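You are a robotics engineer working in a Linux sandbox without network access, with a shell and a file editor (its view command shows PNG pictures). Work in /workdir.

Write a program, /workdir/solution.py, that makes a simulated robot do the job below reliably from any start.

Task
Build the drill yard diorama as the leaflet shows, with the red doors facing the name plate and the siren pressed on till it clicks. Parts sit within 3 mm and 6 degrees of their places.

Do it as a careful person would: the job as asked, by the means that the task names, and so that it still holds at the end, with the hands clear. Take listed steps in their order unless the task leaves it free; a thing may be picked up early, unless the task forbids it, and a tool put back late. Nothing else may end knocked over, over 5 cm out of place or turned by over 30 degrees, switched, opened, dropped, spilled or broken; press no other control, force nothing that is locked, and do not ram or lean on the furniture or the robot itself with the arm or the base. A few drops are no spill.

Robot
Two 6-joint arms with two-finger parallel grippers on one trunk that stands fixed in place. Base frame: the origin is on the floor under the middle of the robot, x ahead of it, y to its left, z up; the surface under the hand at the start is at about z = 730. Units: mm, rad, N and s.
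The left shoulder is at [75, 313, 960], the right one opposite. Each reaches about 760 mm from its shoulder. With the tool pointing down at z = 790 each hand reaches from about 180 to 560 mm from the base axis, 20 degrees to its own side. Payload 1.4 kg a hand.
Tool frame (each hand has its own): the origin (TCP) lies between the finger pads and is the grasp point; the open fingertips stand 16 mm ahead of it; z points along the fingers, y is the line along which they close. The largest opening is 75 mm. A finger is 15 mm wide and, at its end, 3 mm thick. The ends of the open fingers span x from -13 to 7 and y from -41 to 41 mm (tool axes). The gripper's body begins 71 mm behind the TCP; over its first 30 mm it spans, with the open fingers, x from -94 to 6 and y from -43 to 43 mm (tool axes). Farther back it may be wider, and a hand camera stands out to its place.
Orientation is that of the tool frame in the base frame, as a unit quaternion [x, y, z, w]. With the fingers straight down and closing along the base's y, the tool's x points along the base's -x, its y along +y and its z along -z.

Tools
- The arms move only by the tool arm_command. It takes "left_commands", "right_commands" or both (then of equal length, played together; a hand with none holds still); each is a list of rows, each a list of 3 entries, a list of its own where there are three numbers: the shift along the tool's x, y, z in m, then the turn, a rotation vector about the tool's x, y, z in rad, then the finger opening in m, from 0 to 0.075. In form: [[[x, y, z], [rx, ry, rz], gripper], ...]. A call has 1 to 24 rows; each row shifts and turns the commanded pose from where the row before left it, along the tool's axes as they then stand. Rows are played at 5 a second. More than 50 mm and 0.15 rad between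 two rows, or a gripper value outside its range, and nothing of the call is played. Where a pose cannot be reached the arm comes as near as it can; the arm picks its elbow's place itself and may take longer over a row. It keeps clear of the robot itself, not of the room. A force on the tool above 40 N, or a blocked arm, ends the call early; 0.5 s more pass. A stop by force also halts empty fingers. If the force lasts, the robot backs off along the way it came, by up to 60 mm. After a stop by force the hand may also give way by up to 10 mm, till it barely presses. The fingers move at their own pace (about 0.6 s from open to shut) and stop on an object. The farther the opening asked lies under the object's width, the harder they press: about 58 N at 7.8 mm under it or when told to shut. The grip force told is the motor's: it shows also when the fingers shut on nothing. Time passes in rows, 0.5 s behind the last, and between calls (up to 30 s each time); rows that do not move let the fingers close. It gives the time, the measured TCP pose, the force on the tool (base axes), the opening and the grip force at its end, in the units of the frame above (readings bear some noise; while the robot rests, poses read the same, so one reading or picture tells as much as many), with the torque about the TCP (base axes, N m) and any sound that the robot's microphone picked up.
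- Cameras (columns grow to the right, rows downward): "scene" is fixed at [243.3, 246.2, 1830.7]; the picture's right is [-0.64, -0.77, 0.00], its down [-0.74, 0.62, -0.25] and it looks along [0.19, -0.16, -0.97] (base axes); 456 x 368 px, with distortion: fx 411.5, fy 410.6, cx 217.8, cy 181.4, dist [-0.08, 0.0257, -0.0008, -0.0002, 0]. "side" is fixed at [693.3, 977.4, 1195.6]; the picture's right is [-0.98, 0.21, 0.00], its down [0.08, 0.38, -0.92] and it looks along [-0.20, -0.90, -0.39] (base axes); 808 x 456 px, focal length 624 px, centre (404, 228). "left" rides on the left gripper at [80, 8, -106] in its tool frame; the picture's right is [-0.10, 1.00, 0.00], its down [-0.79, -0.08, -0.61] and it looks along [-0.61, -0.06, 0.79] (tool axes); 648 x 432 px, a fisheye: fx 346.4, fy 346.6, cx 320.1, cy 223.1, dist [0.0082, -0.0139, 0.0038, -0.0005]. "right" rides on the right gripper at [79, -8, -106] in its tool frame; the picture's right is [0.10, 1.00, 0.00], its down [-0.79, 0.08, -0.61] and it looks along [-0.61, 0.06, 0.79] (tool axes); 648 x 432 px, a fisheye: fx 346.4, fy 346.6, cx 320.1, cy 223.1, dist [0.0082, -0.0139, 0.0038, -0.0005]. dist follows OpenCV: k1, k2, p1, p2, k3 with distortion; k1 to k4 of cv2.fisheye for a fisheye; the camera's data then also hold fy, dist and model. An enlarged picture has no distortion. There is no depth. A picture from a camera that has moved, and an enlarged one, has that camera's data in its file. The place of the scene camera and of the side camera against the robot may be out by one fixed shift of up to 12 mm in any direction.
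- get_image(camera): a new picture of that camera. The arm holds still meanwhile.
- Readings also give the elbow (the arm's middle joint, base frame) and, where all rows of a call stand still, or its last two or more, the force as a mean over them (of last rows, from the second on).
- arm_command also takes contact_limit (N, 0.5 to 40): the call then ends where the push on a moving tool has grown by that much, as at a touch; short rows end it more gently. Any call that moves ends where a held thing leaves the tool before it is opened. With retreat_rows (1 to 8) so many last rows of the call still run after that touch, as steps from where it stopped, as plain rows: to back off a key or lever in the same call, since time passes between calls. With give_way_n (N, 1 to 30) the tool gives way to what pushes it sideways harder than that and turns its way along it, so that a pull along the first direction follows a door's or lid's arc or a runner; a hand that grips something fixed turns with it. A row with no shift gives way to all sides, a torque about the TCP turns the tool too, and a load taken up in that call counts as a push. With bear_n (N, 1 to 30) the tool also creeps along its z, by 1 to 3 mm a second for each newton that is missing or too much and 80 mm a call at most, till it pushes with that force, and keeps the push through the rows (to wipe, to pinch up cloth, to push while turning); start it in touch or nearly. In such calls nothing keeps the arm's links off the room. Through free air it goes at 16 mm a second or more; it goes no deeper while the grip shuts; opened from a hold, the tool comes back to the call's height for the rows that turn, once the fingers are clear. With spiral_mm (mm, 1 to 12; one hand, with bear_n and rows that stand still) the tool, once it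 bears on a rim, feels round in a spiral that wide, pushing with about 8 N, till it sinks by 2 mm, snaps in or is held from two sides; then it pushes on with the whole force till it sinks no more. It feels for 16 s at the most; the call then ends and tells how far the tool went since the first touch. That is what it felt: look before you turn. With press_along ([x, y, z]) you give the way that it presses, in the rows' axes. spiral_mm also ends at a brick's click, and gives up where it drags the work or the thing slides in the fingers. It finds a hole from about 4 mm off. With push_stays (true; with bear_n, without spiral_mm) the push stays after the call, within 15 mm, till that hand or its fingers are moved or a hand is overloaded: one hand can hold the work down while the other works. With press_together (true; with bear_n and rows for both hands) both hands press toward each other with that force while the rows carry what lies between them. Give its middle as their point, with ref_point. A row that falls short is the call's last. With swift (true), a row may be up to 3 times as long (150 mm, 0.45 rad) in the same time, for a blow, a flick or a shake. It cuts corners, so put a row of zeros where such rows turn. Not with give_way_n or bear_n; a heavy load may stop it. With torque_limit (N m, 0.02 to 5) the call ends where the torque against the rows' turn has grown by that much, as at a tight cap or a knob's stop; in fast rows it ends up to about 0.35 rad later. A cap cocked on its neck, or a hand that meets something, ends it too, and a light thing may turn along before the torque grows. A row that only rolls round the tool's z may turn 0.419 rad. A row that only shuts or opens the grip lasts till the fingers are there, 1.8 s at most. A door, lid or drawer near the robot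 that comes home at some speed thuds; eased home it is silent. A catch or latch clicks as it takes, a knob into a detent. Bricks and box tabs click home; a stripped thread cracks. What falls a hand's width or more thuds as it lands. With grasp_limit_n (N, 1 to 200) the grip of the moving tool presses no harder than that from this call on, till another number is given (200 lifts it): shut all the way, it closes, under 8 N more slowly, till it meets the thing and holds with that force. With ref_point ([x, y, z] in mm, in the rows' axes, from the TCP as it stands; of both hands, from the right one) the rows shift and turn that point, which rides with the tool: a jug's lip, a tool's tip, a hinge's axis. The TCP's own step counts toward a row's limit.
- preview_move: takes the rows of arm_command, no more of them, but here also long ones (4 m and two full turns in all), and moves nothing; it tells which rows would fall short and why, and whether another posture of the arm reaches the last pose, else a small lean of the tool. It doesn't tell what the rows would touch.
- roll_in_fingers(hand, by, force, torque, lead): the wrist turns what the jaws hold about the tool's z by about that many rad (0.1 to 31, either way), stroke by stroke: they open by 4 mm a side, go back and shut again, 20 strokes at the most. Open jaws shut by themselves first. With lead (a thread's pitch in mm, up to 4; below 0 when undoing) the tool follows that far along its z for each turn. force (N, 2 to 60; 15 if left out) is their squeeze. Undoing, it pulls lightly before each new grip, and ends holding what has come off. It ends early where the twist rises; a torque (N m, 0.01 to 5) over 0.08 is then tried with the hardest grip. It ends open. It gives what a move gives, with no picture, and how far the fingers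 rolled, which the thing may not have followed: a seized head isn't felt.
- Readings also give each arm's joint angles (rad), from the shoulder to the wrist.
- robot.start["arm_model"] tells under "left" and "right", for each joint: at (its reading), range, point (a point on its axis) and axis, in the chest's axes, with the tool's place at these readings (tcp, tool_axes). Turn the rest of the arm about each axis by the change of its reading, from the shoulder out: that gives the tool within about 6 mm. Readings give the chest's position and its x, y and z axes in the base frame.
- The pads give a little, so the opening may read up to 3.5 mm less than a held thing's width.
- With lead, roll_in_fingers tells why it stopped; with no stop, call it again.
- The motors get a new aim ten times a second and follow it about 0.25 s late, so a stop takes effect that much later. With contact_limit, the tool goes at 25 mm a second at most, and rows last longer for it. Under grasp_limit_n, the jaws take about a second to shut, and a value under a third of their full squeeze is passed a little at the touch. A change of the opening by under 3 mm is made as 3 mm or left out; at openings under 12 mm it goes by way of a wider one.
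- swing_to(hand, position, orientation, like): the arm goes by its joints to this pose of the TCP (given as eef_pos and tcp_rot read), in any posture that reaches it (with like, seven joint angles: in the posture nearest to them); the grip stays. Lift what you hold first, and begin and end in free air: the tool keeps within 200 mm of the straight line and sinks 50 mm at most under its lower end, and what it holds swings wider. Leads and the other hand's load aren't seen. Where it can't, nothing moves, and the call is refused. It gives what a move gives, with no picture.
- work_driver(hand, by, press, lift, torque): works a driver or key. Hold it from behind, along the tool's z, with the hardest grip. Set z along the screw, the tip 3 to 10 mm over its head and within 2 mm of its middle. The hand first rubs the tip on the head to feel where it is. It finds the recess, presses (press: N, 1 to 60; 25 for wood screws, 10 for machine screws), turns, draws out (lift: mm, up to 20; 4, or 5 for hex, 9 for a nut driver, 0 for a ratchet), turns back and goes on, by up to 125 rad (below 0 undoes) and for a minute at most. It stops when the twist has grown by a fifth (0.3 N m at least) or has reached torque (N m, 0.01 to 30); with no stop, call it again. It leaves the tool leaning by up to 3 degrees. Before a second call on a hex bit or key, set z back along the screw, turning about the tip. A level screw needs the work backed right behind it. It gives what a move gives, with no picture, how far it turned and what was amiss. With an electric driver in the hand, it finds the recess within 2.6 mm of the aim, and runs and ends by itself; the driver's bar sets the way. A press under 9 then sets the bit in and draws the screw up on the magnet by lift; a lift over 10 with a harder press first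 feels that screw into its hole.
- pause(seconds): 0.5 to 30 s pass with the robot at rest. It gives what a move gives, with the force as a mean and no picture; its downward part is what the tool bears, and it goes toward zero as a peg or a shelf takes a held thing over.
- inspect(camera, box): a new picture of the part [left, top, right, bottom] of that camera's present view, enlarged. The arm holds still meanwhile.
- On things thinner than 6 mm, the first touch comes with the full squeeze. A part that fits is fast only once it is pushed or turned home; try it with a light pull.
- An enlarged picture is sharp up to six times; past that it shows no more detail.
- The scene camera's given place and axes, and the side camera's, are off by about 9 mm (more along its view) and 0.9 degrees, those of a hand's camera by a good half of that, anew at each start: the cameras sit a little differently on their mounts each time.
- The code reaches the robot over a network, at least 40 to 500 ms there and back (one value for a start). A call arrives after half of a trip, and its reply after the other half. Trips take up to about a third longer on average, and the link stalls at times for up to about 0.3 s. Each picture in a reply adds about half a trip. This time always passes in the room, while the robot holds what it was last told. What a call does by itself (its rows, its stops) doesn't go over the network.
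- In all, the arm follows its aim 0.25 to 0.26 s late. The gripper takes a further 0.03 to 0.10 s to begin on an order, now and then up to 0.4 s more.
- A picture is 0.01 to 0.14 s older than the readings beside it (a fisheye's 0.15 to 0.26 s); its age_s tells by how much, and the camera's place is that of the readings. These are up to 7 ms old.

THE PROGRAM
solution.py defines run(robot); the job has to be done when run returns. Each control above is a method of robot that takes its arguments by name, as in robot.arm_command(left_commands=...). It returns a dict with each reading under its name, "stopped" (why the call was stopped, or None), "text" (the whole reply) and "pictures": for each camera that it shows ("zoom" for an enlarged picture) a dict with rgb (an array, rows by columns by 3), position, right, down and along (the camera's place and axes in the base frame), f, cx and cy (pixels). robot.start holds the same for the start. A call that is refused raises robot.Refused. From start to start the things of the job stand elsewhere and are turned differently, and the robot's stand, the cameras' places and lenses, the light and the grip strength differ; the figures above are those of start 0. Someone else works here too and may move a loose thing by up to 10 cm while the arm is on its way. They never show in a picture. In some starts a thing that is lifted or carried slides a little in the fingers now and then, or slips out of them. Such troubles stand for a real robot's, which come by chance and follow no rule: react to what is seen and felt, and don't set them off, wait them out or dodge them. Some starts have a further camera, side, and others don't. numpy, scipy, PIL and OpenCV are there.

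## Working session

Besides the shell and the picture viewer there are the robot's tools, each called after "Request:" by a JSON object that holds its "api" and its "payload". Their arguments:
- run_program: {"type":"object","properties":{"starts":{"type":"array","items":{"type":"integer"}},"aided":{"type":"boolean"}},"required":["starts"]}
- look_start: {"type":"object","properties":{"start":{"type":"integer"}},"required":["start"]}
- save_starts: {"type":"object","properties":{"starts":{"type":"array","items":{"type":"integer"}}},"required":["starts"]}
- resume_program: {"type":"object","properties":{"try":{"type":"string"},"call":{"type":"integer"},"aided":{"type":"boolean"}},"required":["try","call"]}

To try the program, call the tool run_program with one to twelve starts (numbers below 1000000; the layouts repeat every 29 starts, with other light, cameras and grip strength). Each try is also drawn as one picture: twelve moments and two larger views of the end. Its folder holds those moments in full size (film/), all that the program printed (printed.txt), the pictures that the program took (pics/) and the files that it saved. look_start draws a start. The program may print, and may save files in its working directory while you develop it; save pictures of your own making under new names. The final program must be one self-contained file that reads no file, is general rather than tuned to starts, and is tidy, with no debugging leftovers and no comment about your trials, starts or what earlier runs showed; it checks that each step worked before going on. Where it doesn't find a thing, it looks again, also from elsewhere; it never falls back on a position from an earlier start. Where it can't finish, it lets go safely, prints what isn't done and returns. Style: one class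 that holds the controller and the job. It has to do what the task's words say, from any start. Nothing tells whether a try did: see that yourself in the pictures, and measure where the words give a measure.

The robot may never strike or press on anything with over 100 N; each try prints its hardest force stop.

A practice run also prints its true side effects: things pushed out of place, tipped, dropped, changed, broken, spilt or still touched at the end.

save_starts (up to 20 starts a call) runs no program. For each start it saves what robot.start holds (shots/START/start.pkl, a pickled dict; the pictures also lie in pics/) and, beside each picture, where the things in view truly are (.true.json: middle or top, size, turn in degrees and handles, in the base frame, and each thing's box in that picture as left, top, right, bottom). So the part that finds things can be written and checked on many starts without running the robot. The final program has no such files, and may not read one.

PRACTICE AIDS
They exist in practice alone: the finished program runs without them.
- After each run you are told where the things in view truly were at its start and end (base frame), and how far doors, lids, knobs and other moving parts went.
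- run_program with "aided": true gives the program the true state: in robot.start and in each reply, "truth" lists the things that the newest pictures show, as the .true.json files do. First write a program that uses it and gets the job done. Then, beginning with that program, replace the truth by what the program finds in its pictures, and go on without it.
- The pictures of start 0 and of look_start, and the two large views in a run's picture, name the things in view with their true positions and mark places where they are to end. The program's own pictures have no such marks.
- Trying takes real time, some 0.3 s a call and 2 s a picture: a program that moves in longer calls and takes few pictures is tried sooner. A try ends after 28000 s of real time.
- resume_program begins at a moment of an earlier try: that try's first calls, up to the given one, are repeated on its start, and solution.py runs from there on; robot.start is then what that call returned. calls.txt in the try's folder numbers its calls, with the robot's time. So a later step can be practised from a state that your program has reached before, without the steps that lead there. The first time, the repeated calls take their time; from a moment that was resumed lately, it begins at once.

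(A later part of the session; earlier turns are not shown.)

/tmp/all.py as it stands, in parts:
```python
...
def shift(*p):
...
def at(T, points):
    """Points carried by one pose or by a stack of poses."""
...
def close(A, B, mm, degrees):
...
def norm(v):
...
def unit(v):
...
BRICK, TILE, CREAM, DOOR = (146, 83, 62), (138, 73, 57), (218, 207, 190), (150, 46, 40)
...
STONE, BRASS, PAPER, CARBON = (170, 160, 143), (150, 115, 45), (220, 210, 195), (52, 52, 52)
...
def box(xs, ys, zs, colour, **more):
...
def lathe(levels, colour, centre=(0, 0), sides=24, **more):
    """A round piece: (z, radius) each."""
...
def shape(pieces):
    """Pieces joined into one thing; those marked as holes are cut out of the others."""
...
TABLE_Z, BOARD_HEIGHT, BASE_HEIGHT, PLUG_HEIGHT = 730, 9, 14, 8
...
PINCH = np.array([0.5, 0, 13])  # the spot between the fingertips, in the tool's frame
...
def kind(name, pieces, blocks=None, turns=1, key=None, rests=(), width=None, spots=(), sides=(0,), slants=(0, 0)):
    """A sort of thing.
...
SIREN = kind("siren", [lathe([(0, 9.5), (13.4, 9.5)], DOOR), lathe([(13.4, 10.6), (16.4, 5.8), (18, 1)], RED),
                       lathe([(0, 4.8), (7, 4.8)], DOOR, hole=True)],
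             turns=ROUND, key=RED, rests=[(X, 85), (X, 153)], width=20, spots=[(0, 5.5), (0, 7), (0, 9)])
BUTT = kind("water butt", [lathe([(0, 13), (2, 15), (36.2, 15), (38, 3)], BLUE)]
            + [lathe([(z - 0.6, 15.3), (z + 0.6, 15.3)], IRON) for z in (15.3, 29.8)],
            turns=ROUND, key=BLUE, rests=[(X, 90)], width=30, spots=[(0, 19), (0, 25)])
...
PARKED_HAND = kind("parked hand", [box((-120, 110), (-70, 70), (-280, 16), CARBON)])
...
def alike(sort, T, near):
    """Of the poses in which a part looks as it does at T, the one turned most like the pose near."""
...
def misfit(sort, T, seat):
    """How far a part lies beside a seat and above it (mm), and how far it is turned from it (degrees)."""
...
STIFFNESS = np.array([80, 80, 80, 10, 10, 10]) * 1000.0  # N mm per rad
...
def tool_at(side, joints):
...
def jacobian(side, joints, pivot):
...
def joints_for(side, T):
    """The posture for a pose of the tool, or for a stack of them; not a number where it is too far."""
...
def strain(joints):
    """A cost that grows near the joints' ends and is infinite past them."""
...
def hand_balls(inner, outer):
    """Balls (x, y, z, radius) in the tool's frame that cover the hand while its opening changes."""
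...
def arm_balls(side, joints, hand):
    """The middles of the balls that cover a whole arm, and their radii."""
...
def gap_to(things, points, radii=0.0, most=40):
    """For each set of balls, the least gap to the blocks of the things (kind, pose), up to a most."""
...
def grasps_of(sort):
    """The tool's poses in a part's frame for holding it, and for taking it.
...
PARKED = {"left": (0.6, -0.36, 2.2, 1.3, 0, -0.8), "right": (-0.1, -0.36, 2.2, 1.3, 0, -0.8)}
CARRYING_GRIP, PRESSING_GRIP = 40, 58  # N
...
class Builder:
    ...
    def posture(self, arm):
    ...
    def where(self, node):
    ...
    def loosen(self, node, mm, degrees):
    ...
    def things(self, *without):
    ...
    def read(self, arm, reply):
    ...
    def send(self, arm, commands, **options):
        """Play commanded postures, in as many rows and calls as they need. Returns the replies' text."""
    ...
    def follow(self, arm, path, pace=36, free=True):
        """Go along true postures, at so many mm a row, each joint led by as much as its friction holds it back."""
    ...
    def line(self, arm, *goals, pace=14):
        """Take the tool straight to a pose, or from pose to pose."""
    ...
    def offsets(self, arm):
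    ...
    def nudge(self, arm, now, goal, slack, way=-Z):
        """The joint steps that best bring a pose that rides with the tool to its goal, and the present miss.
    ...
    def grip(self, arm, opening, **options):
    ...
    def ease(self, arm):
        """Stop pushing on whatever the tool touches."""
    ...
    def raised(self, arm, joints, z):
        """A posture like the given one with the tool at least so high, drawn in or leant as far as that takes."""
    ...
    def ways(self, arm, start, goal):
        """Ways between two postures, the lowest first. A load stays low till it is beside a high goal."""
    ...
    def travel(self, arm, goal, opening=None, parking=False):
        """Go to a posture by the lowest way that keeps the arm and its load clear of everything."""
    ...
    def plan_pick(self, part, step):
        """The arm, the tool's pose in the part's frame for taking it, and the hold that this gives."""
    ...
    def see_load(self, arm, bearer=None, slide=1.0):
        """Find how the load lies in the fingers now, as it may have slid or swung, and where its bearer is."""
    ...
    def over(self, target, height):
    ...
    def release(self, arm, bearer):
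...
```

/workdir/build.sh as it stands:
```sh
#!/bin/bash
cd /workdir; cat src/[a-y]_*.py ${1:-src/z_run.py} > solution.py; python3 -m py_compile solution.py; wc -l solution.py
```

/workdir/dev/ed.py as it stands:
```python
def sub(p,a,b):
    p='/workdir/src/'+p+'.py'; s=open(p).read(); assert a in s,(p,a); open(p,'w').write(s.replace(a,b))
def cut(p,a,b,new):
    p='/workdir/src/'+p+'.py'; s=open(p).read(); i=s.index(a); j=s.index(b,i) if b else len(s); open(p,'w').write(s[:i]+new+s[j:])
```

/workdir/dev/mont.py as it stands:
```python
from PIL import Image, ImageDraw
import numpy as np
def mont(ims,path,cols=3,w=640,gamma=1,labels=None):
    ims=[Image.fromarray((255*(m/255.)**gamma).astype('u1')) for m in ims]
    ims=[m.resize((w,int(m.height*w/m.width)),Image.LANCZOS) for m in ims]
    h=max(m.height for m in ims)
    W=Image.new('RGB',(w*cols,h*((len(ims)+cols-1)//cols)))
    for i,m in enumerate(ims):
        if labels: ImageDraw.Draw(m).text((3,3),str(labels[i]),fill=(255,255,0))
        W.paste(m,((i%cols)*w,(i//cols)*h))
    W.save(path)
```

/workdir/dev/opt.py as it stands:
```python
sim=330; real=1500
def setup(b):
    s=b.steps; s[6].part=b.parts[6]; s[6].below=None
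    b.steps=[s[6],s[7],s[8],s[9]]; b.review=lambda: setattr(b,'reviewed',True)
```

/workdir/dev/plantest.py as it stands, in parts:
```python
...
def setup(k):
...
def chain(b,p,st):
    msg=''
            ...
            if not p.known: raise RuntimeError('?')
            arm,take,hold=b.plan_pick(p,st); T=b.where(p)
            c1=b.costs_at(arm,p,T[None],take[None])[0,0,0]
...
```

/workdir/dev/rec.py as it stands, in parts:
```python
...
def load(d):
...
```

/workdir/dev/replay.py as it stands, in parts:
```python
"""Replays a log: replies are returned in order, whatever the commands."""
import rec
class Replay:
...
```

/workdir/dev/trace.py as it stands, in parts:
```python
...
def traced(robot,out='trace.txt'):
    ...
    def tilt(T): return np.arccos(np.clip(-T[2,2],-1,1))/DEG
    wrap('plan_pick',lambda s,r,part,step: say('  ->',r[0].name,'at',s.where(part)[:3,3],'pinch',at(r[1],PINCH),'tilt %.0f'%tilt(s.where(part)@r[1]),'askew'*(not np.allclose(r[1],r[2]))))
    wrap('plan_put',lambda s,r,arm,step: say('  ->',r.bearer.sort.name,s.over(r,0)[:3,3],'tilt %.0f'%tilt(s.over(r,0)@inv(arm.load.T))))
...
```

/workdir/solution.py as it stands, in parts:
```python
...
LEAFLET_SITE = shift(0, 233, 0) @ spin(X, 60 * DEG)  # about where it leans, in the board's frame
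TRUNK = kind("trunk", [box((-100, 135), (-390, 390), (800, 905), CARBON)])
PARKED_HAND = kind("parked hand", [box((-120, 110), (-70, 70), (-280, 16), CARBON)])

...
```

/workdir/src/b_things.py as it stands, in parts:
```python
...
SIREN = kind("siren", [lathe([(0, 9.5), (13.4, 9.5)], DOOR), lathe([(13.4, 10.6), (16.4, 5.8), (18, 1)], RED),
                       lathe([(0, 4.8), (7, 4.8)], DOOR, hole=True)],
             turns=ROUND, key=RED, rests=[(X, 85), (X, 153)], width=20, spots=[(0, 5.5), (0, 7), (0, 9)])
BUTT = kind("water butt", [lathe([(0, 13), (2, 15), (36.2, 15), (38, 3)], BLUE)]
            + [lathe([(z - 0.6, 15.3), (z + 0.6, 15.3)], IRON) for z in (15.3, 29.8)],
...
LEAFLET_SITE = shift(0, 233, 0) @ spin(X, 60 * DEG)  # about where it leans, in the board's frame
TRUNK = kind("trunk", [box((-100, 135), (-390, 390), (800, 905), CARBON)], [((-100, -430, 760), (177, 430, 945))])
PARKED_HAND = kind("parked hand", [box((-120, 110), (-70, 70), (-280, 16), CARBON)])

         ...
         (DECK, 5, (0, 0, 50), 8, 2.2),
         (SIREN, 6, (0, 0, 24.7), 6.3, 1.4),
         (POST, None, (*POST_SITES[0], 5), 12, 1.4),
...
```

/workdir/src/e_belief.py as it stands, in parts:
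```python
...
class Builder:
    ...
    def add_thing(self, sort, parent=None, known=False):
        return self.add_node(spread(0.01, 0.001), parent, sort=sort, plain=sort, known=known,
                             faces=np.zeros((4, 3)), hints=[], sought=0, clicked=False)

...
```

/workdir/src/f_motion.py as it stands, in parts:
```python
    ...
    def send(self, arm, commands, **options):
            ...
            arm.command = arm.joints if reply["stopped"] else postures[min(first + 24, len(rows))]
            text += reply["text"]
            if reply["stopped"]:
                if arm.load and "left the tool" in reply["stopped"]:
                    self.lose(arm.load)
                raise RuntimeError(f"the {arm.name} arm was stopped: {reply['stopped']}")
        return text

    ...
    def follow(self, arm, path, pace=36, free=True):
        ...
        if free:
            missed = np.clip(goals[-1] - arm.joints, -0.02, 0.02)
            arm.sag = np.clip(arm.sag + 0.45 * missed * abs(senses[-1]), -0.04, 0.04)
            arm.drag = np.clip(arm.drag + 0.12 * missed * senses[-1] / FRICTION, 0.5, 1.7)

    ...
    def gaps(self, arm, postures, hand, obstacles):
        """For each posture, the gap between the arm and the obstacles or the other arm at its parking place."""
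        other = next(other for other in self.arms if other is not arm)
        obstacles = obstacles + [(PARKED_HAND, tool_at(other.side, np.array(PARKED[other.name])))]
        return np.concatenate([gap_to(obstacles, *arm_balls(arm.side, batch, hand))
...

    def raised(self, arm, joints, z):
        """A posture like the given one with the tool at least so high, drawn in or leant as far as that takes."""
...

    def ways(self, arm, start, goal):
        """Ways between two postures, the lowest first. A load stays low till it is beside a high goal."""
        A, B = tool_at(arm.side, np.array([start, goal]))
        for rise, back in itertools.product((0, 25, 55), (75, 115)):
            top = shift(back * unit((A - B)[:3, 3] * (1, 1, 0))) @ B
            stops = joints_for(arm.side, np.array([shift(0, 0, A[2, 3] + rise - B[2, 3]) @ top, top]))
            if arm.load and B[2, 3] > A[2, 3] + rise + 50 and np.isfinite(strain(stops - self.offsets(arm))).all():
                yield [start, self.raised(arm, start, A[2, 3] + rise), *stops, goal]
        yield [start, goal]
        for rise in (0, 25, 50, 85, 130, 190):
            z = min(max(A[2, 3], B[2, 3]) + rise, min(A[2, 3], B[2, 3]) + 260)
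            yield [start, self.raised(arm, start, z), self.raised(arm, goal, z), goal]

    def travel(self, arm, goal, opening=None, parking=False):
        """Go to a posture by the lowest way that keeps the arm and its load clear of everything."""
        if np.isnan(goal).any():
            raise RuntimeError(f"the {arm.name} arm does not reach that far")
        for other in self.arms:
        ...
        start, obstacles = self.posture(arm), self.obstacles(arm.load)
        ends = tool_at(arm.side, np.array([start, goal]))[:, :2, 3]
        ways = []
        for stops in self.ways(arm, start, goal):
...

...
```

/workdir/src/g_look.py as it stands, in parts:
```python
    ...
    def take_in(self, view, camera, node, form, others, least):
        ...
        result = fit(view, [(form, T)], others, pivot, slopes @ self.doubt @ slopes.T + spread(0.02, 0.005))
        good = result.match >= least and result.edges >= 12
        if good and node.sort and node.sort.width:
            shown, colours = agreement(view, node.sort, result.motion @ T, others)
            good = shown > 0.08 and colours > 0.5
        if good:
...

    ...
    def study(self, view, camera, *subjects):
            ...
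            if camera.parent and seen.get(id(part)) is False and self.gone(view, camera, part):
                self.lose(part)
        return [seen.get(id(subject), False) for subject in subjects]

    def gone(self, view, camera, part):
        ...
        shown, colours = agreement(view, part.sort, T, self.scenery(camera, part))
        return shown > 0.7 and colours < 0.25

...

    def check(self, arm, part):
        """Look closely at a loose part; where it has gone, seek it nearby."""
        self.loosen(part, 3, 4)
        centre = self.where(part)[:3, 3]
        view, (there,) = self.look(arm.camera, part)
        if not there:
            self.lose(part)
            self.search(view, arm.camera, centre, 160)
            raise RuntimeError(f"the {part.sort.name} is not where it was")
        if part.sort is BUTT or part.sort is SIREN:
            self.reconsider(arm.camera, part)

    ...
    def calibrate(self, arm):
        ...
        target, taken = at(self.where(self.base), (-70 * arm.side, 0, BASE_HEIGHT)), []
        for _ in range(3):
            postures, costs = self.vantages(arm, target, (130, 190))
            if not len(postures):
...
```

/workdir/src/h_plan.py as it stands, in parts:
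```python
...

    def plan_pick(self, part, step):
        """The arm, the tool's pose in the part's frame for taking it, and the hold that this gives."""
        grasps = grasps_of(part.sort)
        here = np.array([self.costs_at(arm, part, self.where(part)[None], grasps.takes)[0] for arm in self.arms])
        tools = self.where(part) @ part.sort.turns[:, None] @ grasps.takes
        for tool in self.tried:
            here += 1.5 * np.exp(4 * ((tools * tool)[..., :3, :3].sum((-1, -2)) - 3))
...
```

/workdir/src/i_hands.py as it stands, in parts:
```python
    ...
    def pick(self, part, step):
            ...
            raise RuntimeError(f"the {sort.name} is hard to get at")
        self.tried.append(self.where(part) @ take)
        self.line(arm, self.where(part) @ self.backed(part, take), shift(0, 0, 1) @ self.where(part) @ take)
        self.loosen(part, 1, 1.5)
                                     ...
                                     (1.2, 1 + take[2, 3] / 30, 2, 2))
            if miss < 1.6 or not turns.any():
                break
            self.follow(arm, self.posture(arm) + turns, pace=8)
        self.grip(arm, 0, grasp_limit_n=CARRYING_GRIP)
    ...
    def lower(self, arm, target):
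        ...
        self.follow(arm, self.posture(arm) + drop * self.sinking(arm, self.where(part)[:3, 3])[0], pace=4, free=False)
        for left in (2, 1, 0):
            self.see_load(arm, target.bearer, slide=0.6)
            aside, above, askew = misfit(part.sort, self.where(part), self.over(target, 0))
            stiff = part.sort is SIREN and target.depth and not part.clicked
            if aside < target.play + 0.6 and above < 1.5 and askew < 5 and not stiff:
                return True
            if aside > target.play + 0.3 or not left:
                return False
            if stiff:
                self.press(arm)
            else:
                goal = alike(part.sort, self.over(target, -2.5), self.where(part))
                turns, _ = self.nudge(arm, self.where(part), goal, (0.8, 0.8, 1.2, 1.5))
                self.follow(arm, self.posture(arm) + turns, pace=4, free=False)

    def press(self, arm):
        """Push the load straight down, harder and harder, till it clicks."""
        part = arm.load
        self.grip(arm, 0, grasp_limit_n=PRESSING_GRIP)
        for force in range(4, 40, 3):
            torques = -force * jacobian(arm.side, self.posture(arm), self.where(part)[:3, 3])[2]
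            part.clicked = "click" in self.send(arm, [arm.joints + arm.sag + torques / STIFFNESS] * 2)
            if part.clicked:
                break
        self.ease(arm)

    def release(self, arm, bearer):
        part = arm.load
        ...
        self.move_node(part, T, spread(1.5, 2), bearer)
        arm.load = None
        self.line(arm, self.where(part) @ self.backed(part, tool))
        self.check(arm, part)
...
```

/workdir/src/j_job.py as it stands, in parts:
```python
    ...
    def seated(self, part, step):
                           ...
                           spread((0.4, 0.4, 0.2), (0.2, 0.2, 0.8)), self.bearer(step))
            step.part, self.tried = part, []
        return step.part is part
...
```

```bash
cd /workdir; python3 - <<'E'
import sys; sys.path.insert(0,'dev')
from ed import *
sub('b_things','(SIREN, 6, (0, 0, 24.7), 6.3, 1.4)','(SIREN, 6, (0, 0, 23.5), 7.5, 1.4)')
sub('b_things','lathe([(0, 4.8), (7, 4.8)], DOOR, hole=True)','lathe([(0, 4.8), (7.5, 4.8)], DOOR, hole=True)')
sub('e_belief','sought=0, clicked=False)','sought=0, absent=False, clicked=False)')
sub('g_look','''        good = result.match >= least and result.edges >= 12
''','''        good, node.absent = result.match >= least and result.edges >= 12, result.match < 0.13 and result.edges > 40
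''')
sub('g_look','colours > 0.5','colours > 0.4')
sub('g_look','return shown > 0.7 and colours < 0.25','return shown > 0.7 and (part.absent or colours < 0.25)')
sub('g_look','''                self.lose(part)
        return [seen''','''                self.lose(part)
                self.search(view, camera, part.T[:3, 3], 140)
        return [seen''')
cut('g_look','''        centre = self.where(part)[:3, 3]
        view, (there,)''','''            raise RuntimeError(f"the {part.sort.name} is not where''','''        view, (there,) = self.look(arm.camera, part)
        if not there:
            if part.known and part.T is believed:
                self.lose(part)
''')
cut('g_look','    def check(','        if part.sort is BUTT or','''    def check(self, arm, part):
        """Look closely at a loose part, and write it off if it is not there."""
        self.loosen(part, 3, 4)
        believed = self.where(part)
        if not self.look(arm.camera, part)[1][0]:
            if close(believed, self.where(part), 5, 5):
                self.lose(part)
            raise RuntimeError(f"the {part.sort.name} is not where it was")
''')
# motion
sub('f_motion','''            text += reply["text"]
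''','''            text += reply["text"]
            if "out of reach" in text and norm(tool_at(arm.side, arm.command)[:3, 3] - reply[f"{arm.name}_eef_pos"]) > 30:
                arm.command = arm.joints + arm.sag
                raise RuntimeError(f"the {arm.name} arm does not reach that far")
''')
sub('f_motion','''            missed = np.clip(goals[-1] - arm.joints, -0.02, 0.02)
''','''            if np.abs(goals[-1] - arm.joints).max() > 0.1:
                self.ease(arm)
                raise RuntimeError(f"the {arm.name} arm is held back")
            missed = np.clip(goals[-1] - arm.joints, -0.02, 0.02)
''')
sub('f_motion','''        yield [start, goal]
        for rise in (0, 25, 50, 85, 130, 190):
            z = min(max(A[2, 3], B[2, 3]) + rise, min(A[2, 3], B[2, 3]) + 260)
''','''        yield [start, goal]
        for rise in (0, 25, 50, 85, 130, 190):
            z = min(max(A[2, 3], B[2, 3]) + rise, min(A[2, 3], B[2, 3]) + 260)
''')
sub('f_motion','''        ends = tool_at(arm.side, np.array([start, goal]))[:, :2, 3]
''','''        obstacles += [(WHEREABOUTS, shift(*part.T[:2, 3], TABLE_Z)) for part in self.parts if part.hints and not part.known]
        ends = tool_at(arm.side, np.array([start, goal]))[:, :2, 3]
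''')
sub('b_things','PARKED_HAND = ','WHEREABOUTS = kind("whereabouts of a lost part", [box((-130, 130), (-130, 130), (0, 60), CARBON)])\nPARKED_HAND = ')
# hands
sub('i_hands','''        for _ in range(3):
            turns, miss = self.nudge(arm, self.where(arm) @ shift(PINCH)''','''        for left in (3, 2, 1, 0):
            turns, miss = self.nudge(arm, self.where(arm) @ shift(PINCH)''')
sub('i_hands','''            if miss < 1.6 or not turns.any():
                break
''','''            if miss > 12 or miss > 5 and not left:
                raise RuntimeError(f"the fingers do not get round the {sort.name}")
            if miss < 1.6 or not (left and turns.any()):
                break
''')
cut('i_hands','        for left in (2, 1, 0):\n            self.see_load','    def release(','''        for left in (2, 1, 0):
            self.see_load(arm, target.bearer, slide=0.6)
            aside, above, askew = misfit(part.sort, self.where(part), self.over(target, 0))
            if part.sort is SIREN and target.depth and aside < target.play + 0.6 and above < target.depth - 3:
                return self.press(arm)
            if aside < target.play + 0.6 and above < 1.5 and askew < 5:
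                return True
            if aside > target.play + 0.3 or not left:
                return False
            goal = alike(part.sort, self.over(target, -2.5), self.where(part))
            turns, _ = self.nudge(arm, self.where(part), goal, (0.8, 0.8, 1.2, 1.5))
            self.follow(arm, self.posture(arm) + turns, pace=4, free=False)

    def press(self, arm):
        """Push the load straight down, harder and harder, till it clicks. It is then fast and not to be lifted."""
        part = arm.load
        self.grip(arm, 0, grasp_limit_n=PRESSING_GRIP)
        for force in range(7, 44, 3):
            torques = -force * jacobian(arm.side, self.posture(arm), self.where(part)[:3, 3])[2]
            text = self.send(arm, [arm.joints + arm.sag + torques / STIFFNESS] * 2)
            part.clicked = any(sound in text for sound in CLICKS)
            if part.clicked or arm.force[2] > 35:
                break
        return True

''')
sub('e_belief','HOVER = ','CLICKS = ("click", "snap")  # what the microphone makes of the siren\'s catch\nHOVER = ')
E
cat dev/ovtest.py; grep -n "def check" -A12 src/g_look.py
```

```text
exec(open('/workdir/dev/lib.py').read()); exec(open('/workdir/dev/ov.py').read())
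cv2.setNumThreads(1)
if len(sys.argv)>1: OPPONENT[:,1:]*=float(sys.argv[1])
for d in LOGS:
    t0=time.time(); b,r,v=overview_of(d); s=int(d.split('start')[1]); W,M=true_things(b,tru.truth(s))
    b.find_leaflet(v,b.scene); rated=[]; rate0=b.rate
    def rate(view,sort,T,others):
        x=rate0(view,sort,T,others); rated.append((x[0],sort,x[1])); return x
    b.rate=rate
    for post, site in zip(b.parts[-2:], HOLDER_SITES): post.hints=[b.where(b.board)@shift(*site,BOARD_HEIGHT)]
    b.search(v,b.scene,b.where(b.board)[:3,3],abs(b.where(b.board)[:2,:2])@WORKPLACE)
    plain={id(HOUSE):SHELL,id(GROUND):STOREY,id(WINDOW):STOREY}
    def err(sort,T): return min([norm((at(T,sort.middle)-at(U,k.middle))[:2]) for k,U in W if plain.get(id(k),k) is plain.get(id(sort),sort)]+[999])
    false=max([(round(sc,2),k.name) for sc,k,T in rated if err(k,T)>25]+[(0,'')])
    out=' '.join('%s:%.2f/%d'%(p.plain.name[:3],max(sc for sc,k,T in rated if k is p.plain and norm(T[:3,3]-b.where(p)[:3,3])<15),err(p.sort,b.where(p))) if p.known else p.plain.name[:3]+':--' for p in b.parts)
    print(s,out,false,'leaf' if b.leaflet.known else 'NOLEAF','%.0fs'%(time.time()-t0),flush=True)
142:    def check(self, arm, part):
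143-        """Look closely at a loose part, and write it off if it is not there."""
144-        self.loosen(part, 3, 4)
145-        believed = self.where(part)
146-        if not self.look(arm.camera, part)[1][0]:
147-            if close(believed, self.where(part), 5, 5):
148-                self.lose(part)
149-            raise RuntimeError(f"the {part.sort.name} is not where it was")
150-        if part.sort is BUTT or part.sort is SIREN:
151-            self.reconsider(arm.camera, part)
152-
153-    def reconsider(self, camera, part):
154-        """A small round part looks much the same however it lies, so try all its ways in an enlarged picture."""
```

```bash
cd /workdir; python3 - <<'E'
import sys; sys.path.insert(0,'dev')
from ed import *
sub('f_motion','''        obstacles += [(WHEREABOUTS, shift(*part.T[:2, 3], TABLE_Z)) for part in self.parts if part.hints and not part.known]
''','')
sub('b_things','WHEREABOUTS = kind("whereabouts of a lost part", [box((-130, 130), (-130, 130), (0, 60), CARBON)])\n','')
cut('f_motion','    def ways(','    def travel(','''    def ways(self, arm, start, goal):
        """Ways between two postures, the lowest first, but none down among the parts while one of them is lost."""
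        A, B = tool_at(arm.side, np.array([start, goal]))
        low, high = sorted((A[2, 3], B[2, 3]))
        floor = TABLE_Z + (0 if all(part.known for part in self.parts) else 120)
        for rise, back in itertools.product((0, 25, 55), (75, 115)):  # a load stays low till it is beside a high goal
            z, top = max(A[2, 3] + rise, floor), shift(back * unit((A - B)[:3, 3] * (1, 1, 0))) @ B
            stops = joints_for(arm.side, np.array([shift(0, 0, z - B[2, 3]) @ top, top]))
            if arm.load and B[2, 3] > z + 50 and np.isfinite(strain(stops - self.offsets(arm))).all():
                yield [start, self.raised(arm, start, z), *stops, goal]
        if low > floor:
            yield [start, goal]
        for rise in (0, 25, 50, 85, 130, 190):
            z = max(min(high + rise, low + 260), floor)
            yield [start, self.raised(arm, start, z), self.raised(arm, goal, z), goal]

''')
E
cd dev; (python3 ovtest.py > /tmp/a.txt 2>&1 &  python3 plantest.py $(seq 0 28) > /tmp/b.txt 2>&1; wait); cat /tmp/a.txt;  grep -E "FAIL|[0-9] [LR]|[3-9],|,[3-9]|\*" /tmp/b.txt
```

```text
1 wat:0.33/6 pum:0.54/0 roo:0.50/1 sto:0.62/0 sto:0.59/0 sto:0.48/0 roo:0.63/0 sir:0.61/0 lan:0.44/0 lan:0.42/0 (np.float64(0.31), 'storey') leaf 6s
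11 wat:0.45/0 pum:0.56/1 roo:0.52/1 sto:0.64/3 sto:0.57/0 sto:0.46/0 roo:0.57/0 sir:0.54/0 lan:0.35/0 lan:0.34/0 (np.float64(0.36), 'storey') leaf 6s
13 wat:0.34/8 pum:0.49/0 roo:0.48/1 sto:0.49/0 sto:0.47/0 sto:0.42/1 roo:0.48/0 sir:0.56/0 lan:0.41/0 lan:0.38/0 (np.float64(0.34), 'storey') leaf 7s
14 wat:0.71/0 pum:0.52/0 roo:0.54/1 sto:0.64/0 sto:0.48/0 sto:0.48/0 roo:0.57/0 sir:0.58/0 lan:0.47/0 lan:0.39/0 (np.float64(0.33), 'storey') leaf 6s
17 wat:0.42/0 pum:0.55/0 roo:0.45/0 sto:0.50/2 sto:0.47/0 sto:0.45/0 roo:0.56/2 sir:0.67/0 lan:0.39/0 lan:0.37/0 (np.float64(0.36), 'storey') leaf 7s
20 wat:0.47/0 pum:0.48/1 roo:0.53/7 sto:0.66/0 sto:0.61/0 sto:0.61/0 roo:0.51/0 sir:0.52/0 lan:0.45/3 lan:0.44/2 (np.float64(0.25), 'storey') leaf 6s
21 wat:-- pum:0.53/0 roo:0.48/0 sto:0.54/0 sto:0.47/0 sto:0.34/3 roo:0.54/0 sir:0.70/0 lan:0.36/0 lan:0.33/0 (np.float64(0.34), 'storey') leaf 6s
26 wat:0.44/0 pum:0.52/0 roo:0.52/1 sto:0.54/0 sto:0.47/3 sto:0.47/0 roo:0.58/0 sir:0.67/0 lan:0.40/0 lan:0.39/0 (np.float64(0.24), 'storey') leaf 6s
28 wat:0.48/0 pum:0.47/1 roo:0.49/2 sto:0.63/0 sto:0.52/0 sto:0.49/0 roo:0.61/0 sir:0.55/0 lan:0.42/0 lan:0.39/0 (np.float64(0.33), 'storey') leaf 6s
6 wat:0.44/0 pum:0.53/0 roo:0.45/1 sto:0.62/1 sto:0.54/0 sto:0.51/0 roo:0.53/0 sir:0.72/0 lan:0.42/0 lan:0.42/0 (np.float64(0.31), 'storey') leaf 6s
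8 wat:0.38/5 pum:0.60/0 roo:0.48/0 sto:0.53/0 sto:0.52/0 sto:0.43/0 roo:0.52/1 sir:0.51/0 lan:0.55/1 lan:0.47/0 (np.float64(0.3), 'storey') leaf 6s
9 wat:0.57/0 pum:0.63/0 roo:0.43/3 sto:0.61/0 sto:0.53/0 sto:0.49/0 roo:0.51/0 sir:0.58/1 lan:0.59/0 lan:0.56/0 (np.float64(0.28), 'storey') leaf 6s
Traceback (most recent call last):
  File "/workdir/dev/ovtest.py", line 5, in <module>
    t0=time.time(); b,r,v=overview_of(d); s=int(d.split('start')[1]); W,M=true_things(b,tru.truth(s))
                          ~~~~~~~~~~~^^^
  File "<string>", line 3, in overview_of
  File "/workdir/dev/replay.py", line 6, in __init__
    s.L=rec.load(d); s.start=s.L[0][2]; s.i=0; s.time=0
        ~~~~~~~~^^^
  File "/workdir/dev/rec.py", line 17, in load
    f=open(d+'/log.pk','rb'); L=[]
FileNotFoundError: [Errno 2] No such file or directory: '/workdir/runs/009_start0/log.pk'
0  |butt R0,0 |hous L*0,0 |roof L1,1 |stor L0,0 |stor L0,0 |stor L0,0 |deck L1,1 |sire L1,1 |post R1,1 |post R0,0 6s
1  |butt R1,1 |hous L*0,0 |roof L1,1 |stor L0,0 |stor L0,0 |stor L0,0 |deck L1,0 |sire L1,1 |post L0,0 |post R0,0 2s
3  |butt R0,0 |hous R*0,0 |roof L*2,1 |stor L0,0 |stor L0,0 |stor L0,0 |deck L1,1 |sire L1,1 |post R1,1 |post R0,0 5s
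4  |butt R0,0 |hous R0,0 L0,0 |roof L1,1 |stor L0,0 |stor L0,0 |stor L*0,0 |deck L1,1 |sire L1,3 |post R1,1 |post R0,0 13s
5  |butt R0,0 |hous L*0,0 |roof R1,1 |stor L0,0 |stor L0,0 |stor L0,0 |deck L1,1 |sire L1,1 |post R0,0 |post R0,0 2s
6  |butt R0,0 |hous L*0,0 |roof L1,1 |stor L0,0 |stor L0,0 |stor L0,0 |deck L1,1 |sire L1,1 |post R1,1 |post R0,0 2s
8  |butt R0,0 R0,1 |hous R*0,0 |roof R1,1 |stor L0,0 |stor L0,0 |stor L0,0 |deck L1,1 |sire L1,1 |post R0,0 |post R0,0 15s
9  |butt R0,0 |hous R0,0 L0,0 |roof L1,1 |stor L0,0 |stor L0,0 |stor L0,0 |deck L1,0 |sire FAIL |post L0,0 |post R0,0 16s
10  |butt R0,0 |hous R0,0 |roof R1,1 |stor L*0,0 |stor L0,0 |stor L0,0 |deck L1,1 |sire L2,1 |post R0,0 |post R0,0 2s
11  |butt R0,0 |hous R0,0 R0,0 |roof R1,1 |stor L0,0 |stor L0,0 |stor R0,0 |deck L1,1 |sire L1,1 |post R0,0 |post R0,0 12s
13  |butt R0,0 R0,0 |hous R0,0 |roof R1,1 |stor L0,0 |stor L0,0 |stor L0,0 |deck L1,1 |sire L1,1 |post R0,0 |post R0,0 11s
14  |butt R0,0 |hous L*0,0 |roof R2,1 |stor L0,0 |stor L0,0 |stor L0,0 |deck L1,1 |sire L1,1 |post R1,1 |post R0,0 2s
17  |butt R0,0 |hous R*0,0 |roof R1,1 |stor L0,0 |stor L0,0 |stor L0,0 |deck L0,1 |sire L1,1 |post R0,0 |post R0,0 2s
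20  |butt R0,0 |hous R*0,0 R0,0 |roof R1,1 |stor L0,0 |stor L0,0 |stor L0,0 |deck L1,1 |sire L1,1 |post R0,0 |post R0,0 14s
21  |butt R0,0 |hous R*0,0 |roof L1,1 |stor L0,0 |stor L0,0 |stor R*1,1 |deck L1,1 |sire R2,1 L1,1 |post R0,0 |post R0,0 10s
28  |butt R0,0 |hous R*1,1 |roof L1,1 |stor L0,0 |stor L0,0 |stor L0,0 |deck L1,1 |sire L1,1 |post R1,1 |post R0,0 1s
```

```bash
cd /workdir/dev; cat > t10.py <<'E'
exec(open('lib.py').read())
D=pickle.load(open('/workdir/runs/015_start9/body.pk','rb'))
Q=np.array([q for q,t in D]); bad=np.array(["robot's body" in t for q,t in D])
H=hand_balls(40,40); P,R=arm_balls(1,Q,H); n0=P.shape[1]-len(H)
cam=np.r_[np.zeros(n0,bool),H[:,0]>15]; T=tool_at(1,Q)
def gap(m,x,z0,z): return gap_to([(Bag(blocks=np.array([((-100,-430,z0),(x,430,z))],float)),np.eye(4))],P[:,m],R[m],200)
best=[]
for z in range(860,980,15):
  for z0 in (700,800,850):
    a,c=gap(~cam,135,z0,z),gap(cam,135,z0,z)
    for ta in range(10,50,3):
        for tc in range(-40,40,4):
            p=(a<ta)|(c<tc); best.append((3*(bad&~p).sum()+(p&~bad).sum(),(bad&~p).sum(),z0,z,ta,tc))
for b in sorted(best)[:8]: print(*b)
_,_,z0,z,ta,tc=min(best); a,c=gap(~cam,135,z0,z),gap(cam,135,z0,z); p=(a<ta)|(c<tc)
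print(np.c_[T[:,:3,3],a,c][bad&~p].round())
E
python3 t10.py
```

```text
41 5 700 860 28 20
41 5 800 860 28 20
41 7 700 860 28 16
41 7 800 860 28 16
45 4 700 860 28 24
45 4 800 860 28 24
45 9 700 860 28 12
45 9 800 860 28 12
[[216. 346. 934.  66. 174.]
 [243. 239. 754.  56.  23.]
 [191. 286. 821.  31.  37.]
 [229. 325. 855.  76.  64.]
 [197. 334. 979. 121. 140.]]
```

```bash
cd /workdir; python3 - <<'E'
import sys; sys.path.insert(0,'dev')
from ed import *
sub('b_things','(800, 905), CARBON)], [((-100, -430, 760), (177, 430, 945))])','''(800, 905), CARBON)])
GUARD = kind("zone that the arms' controller shuns", [box((-100, 166), (-430, 430), (760, 885), CARBON)])''')
cut('f_motion','        obstacles = obstacles + [(PARKED_HAND','    def raised(','''        robot = [(GUARD, np.eye(4)), (PARKED_HAND, tool_at(other.side, np.array(PARKED[other.name])))]
        return np.concatenate([np.minimum(gap_to(obstacles, *arm_balls(arm.side, batch, hand)),
                                          gap_to(robot, *arm_balls(arm.side, batch - self.offsets(arm), hand)))
                               for batch in np.array_split(postures, len(postures) // 1000 + 1)])

''')
sub('f_motion','the gap between the arm and the obstacles or the other arm at its parking place.','the gap between the arm and the obstacles, the trunk or the parked other arm.')
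sub('i_hands','''        self.tried.append(self.where(part) @ take)
''','')
sub('i_hands','''        for _ in range(3):
            arm, take, hold = self.plan_pick(part, step)
            planned = self.where(part)
''','''        shunned = list(self.tried)
        for _ in range(3):
            arm, take, hold = self.plan_pick(part, step, shunned)
            planned = self.where(part)
            self.tried = shunned + [planned @ take]
''')
sub('h_plan','def plan_pick(self, part, step):','def plan_pick(self, part, step, shunned):')
sub('h_plan','for tool in self.tried:','for tool in shunned:')
sub('h_plan','''and the hold that this gives."""''','''and the hold that this gives.

        Ways of taking it that are like the shunned ones, which have been tried, come last.
        """''')
E
sed -i 's/b.plan_pick(p,st)/b.plan_pick(p,st,[])/' dev/plantest.py; sed -i 's/lambda s,r,part,step: say/lambda s,r,part,step,_: say/' dev/trace.py; sed -i "s#009_start#014_start#; " dev/ov.py; grep -n LOGS dev/ov.py
cd dev; python3 plantest.py 4 9 10 11 21; cd ..; echo "sim=1300; real=9000" > dev/opt.py; ./build.sh dev/tail_dev.py
```

```text
16:LOGS=sorted(glob.glob('/workdir/runs/010*'))+['/workdir/runs/014_start%d'%k for k in (0,3,4)]
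4  |butt R0,0 |hous R0,0 L0,0 |roof L1,1 |stor L0,0 |stor L0,0 |stor L*0,0 |deck L1,1 |sire L1,3 |post R1,1 |post R0,0 10s
9  |butt R0,0 |hous R0,0 L0,0 |roof L1,0 |stor L0,0 |stor L0,0 |stor L0,0 |deck L1,0 |sire FAIL |post L0,0 |post R0,0 13s
10  |butt R0,0 |hous R0,0 |roof R1,1 |stor L0,0 |stor L0,0 |stor L0,0 |deck L1,1 |sire L2,1 |post R0,0 |post R0,0 2s
11  |butt R0,0 |hous R0,0 R0,0 |roof R1,1 |stor L0,0 |stor L0,0 |stor R0,0 |deck L1,1 |sire L1,1 |post R0,0 |post R0,0 13s
21  |butt R0,0 |hous R*0,0 |roof L1,1 |stor L0,0 |stor L0,0 |stor R*1,1 |deck L1,1 |sire R1,0 L1,1 |post R0,0 |post R0,0 13s
1762 solution.py
```

```bash
cd /workdir; python3 - <<'E'
import sys; sys.path.insert(0,'dev')
from ed import *
sub('i_hands','''        arm.load = None
        self.line(arm, self.where(part) @ self.backed''','''        arm.load, self.tried = None, []
        self.line(arm, self.where(part) @ self.backed''')
sub('j_job','step.part, self.tried = part, []','step.part = part')
E
sed -i "s#+\['/workdir/runs/014_start%d'%k for k in (0,3,4)\]##" dev/ov.py
cd dev; cat > t12.py <<'E'
exec(open('plantest.py').read().split("if __name__")[0])
b=setup(9); p=b.parts[7]; g=grasps_of(p.sort); print(b.where(p)[:3,3])
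for arm in b.arms:
    tools=(b.where(p)@p.sort.turns[:,None]@g.takes).reshape(-1,4,4); q=joints_for(arm.side,tools); ok=np.isfinite(strain(q))&(tools[:,2,2]<0)
    tools,q=tools[ok],q[ok]; P=arm_balls(arm.side,q,hand_balls(20,40))
    G={t.sort.name:gap_to([(t.sort,b.where(t))],*P) for t in b.things(p)}; G['guard']=gap_to([(GUARD,np.eye(4))],*P)
    m=np.min(list(G.values()),0)
    for i in np.argsort(-m)[:4]: print(arm.name,tools[i,:3,0],tools[i,:3,2],at(tools[i],PINCH),{k:round(v[i],1) for k,v in G.items() if v[i]<8})
E
python3 t12.py
```

```text
[242.  23. 730.]
left [-0.96 -0.07  0.26] [-0.26 -0.02 -0.97] [242.  23. 739.] {'board': np.float64(-0.2), 'table': np.float64(4.4), 'guard': np.float64(2.3)}
left [-0.95  0.18  0.26] [-0.25  0.05 -0.97] [242.  23. 739.] {'board': np.float64(-0.2), 'table': np.float64(4.4), 'guard': np.float64(3.2)}
left [ 0.82  0.28 -0.5 ] [-0.47 -0.16 -0.87] [242.  23. 739.] {'board': np.float64(-0.8), 'table': np.float64(3.4)}
left [ 0.87  0.3  -0.38] [-0.36 -0.12 -0.92] [242.  23. 739.] {'board': np.float64(-1.5), 'table': np.float64(3.9)}
right [ 0.91 -0.18 -0.38] [-0.38  0.07 -0.92] [242.  23. 739.] {'board': np.float64(0.5), 'table': np.float64(3.9)}
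right [-0.96 -0.07  0.26] [-0.26 -0.02 -0.97] [242.  23. 739.] {'board': np.float64(-0.2), 'table': np.float64(4.4), 'guard': np.float64(2.3)}
right [-0.95  0.18  0.26] [-0.25  0.05 -0.97] [242.  23. 739.] {'board': np.float64(-0.2), 'table': np.float64(4.4), 'guard': np.float64(3.2)}
right [ 0.91 -0.18 -0.38] [-0.38  0.07 -0.92] [242.  23. 737.] {'board': np.float64(-1.0), 'table': np.float64(1.9)}
```

```bash
cd /workdir; python3 - <<'E'
import sys; sys.path.insert(0,'dev')
from ed import *
sub('b_things','''rests=[(X, 85), (X, 153)], width=20, spots=[(0, 5.5), (0, 7), (0, 9)])''','''rests=[(X, 85), (X, 153)], width=20,
             spots=[(0, 5.5), (0, 7), (0, 9), (0, 11), (-3, 10), (3, 10)])''')
E
cd dev; python3 plantest.py 4 9 21 7; cd ..; ./build.sh dev/tail_dev.py
```

```text
4  |butt R0,0 |hous R0,0 L0,0 |roof L1,1 |stor L0,0 |stor L0,0 |stor L*0,0 |deck L1,1 |sire L1,2 |post R1,1 |post R0,0 12s
9  |butt R0,0 |hous R0,0 L0,0 |roof L1,0 |stor L0,0 |stor L0,0 |stor L0,0 |deck L1,0 |sire L2,1 |post L0,0 |post R0,0 14s
21  |butt R0,0 |hous R*0,0 |roof L1,1 |stor L0,0 |stor L0,0 |stor R*1,1 |deck L1,1 |sire L2,1 |post R0,0 |post R0,0 2s
7  |butt R0,0 |hous R0,0 |roof R1,1 |stor L0,0 |stor L0,0 |stor L0,0 |deck L1,1 |sire L1,1 |post R1,1 |post R0,0 2s
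1763 solution.py
```

```bash
cd /workdir; echo "sim=1300; real=6000" > dev/opt.py; rm -rf runs/015* runs/011*
```

```text
(no output)
```

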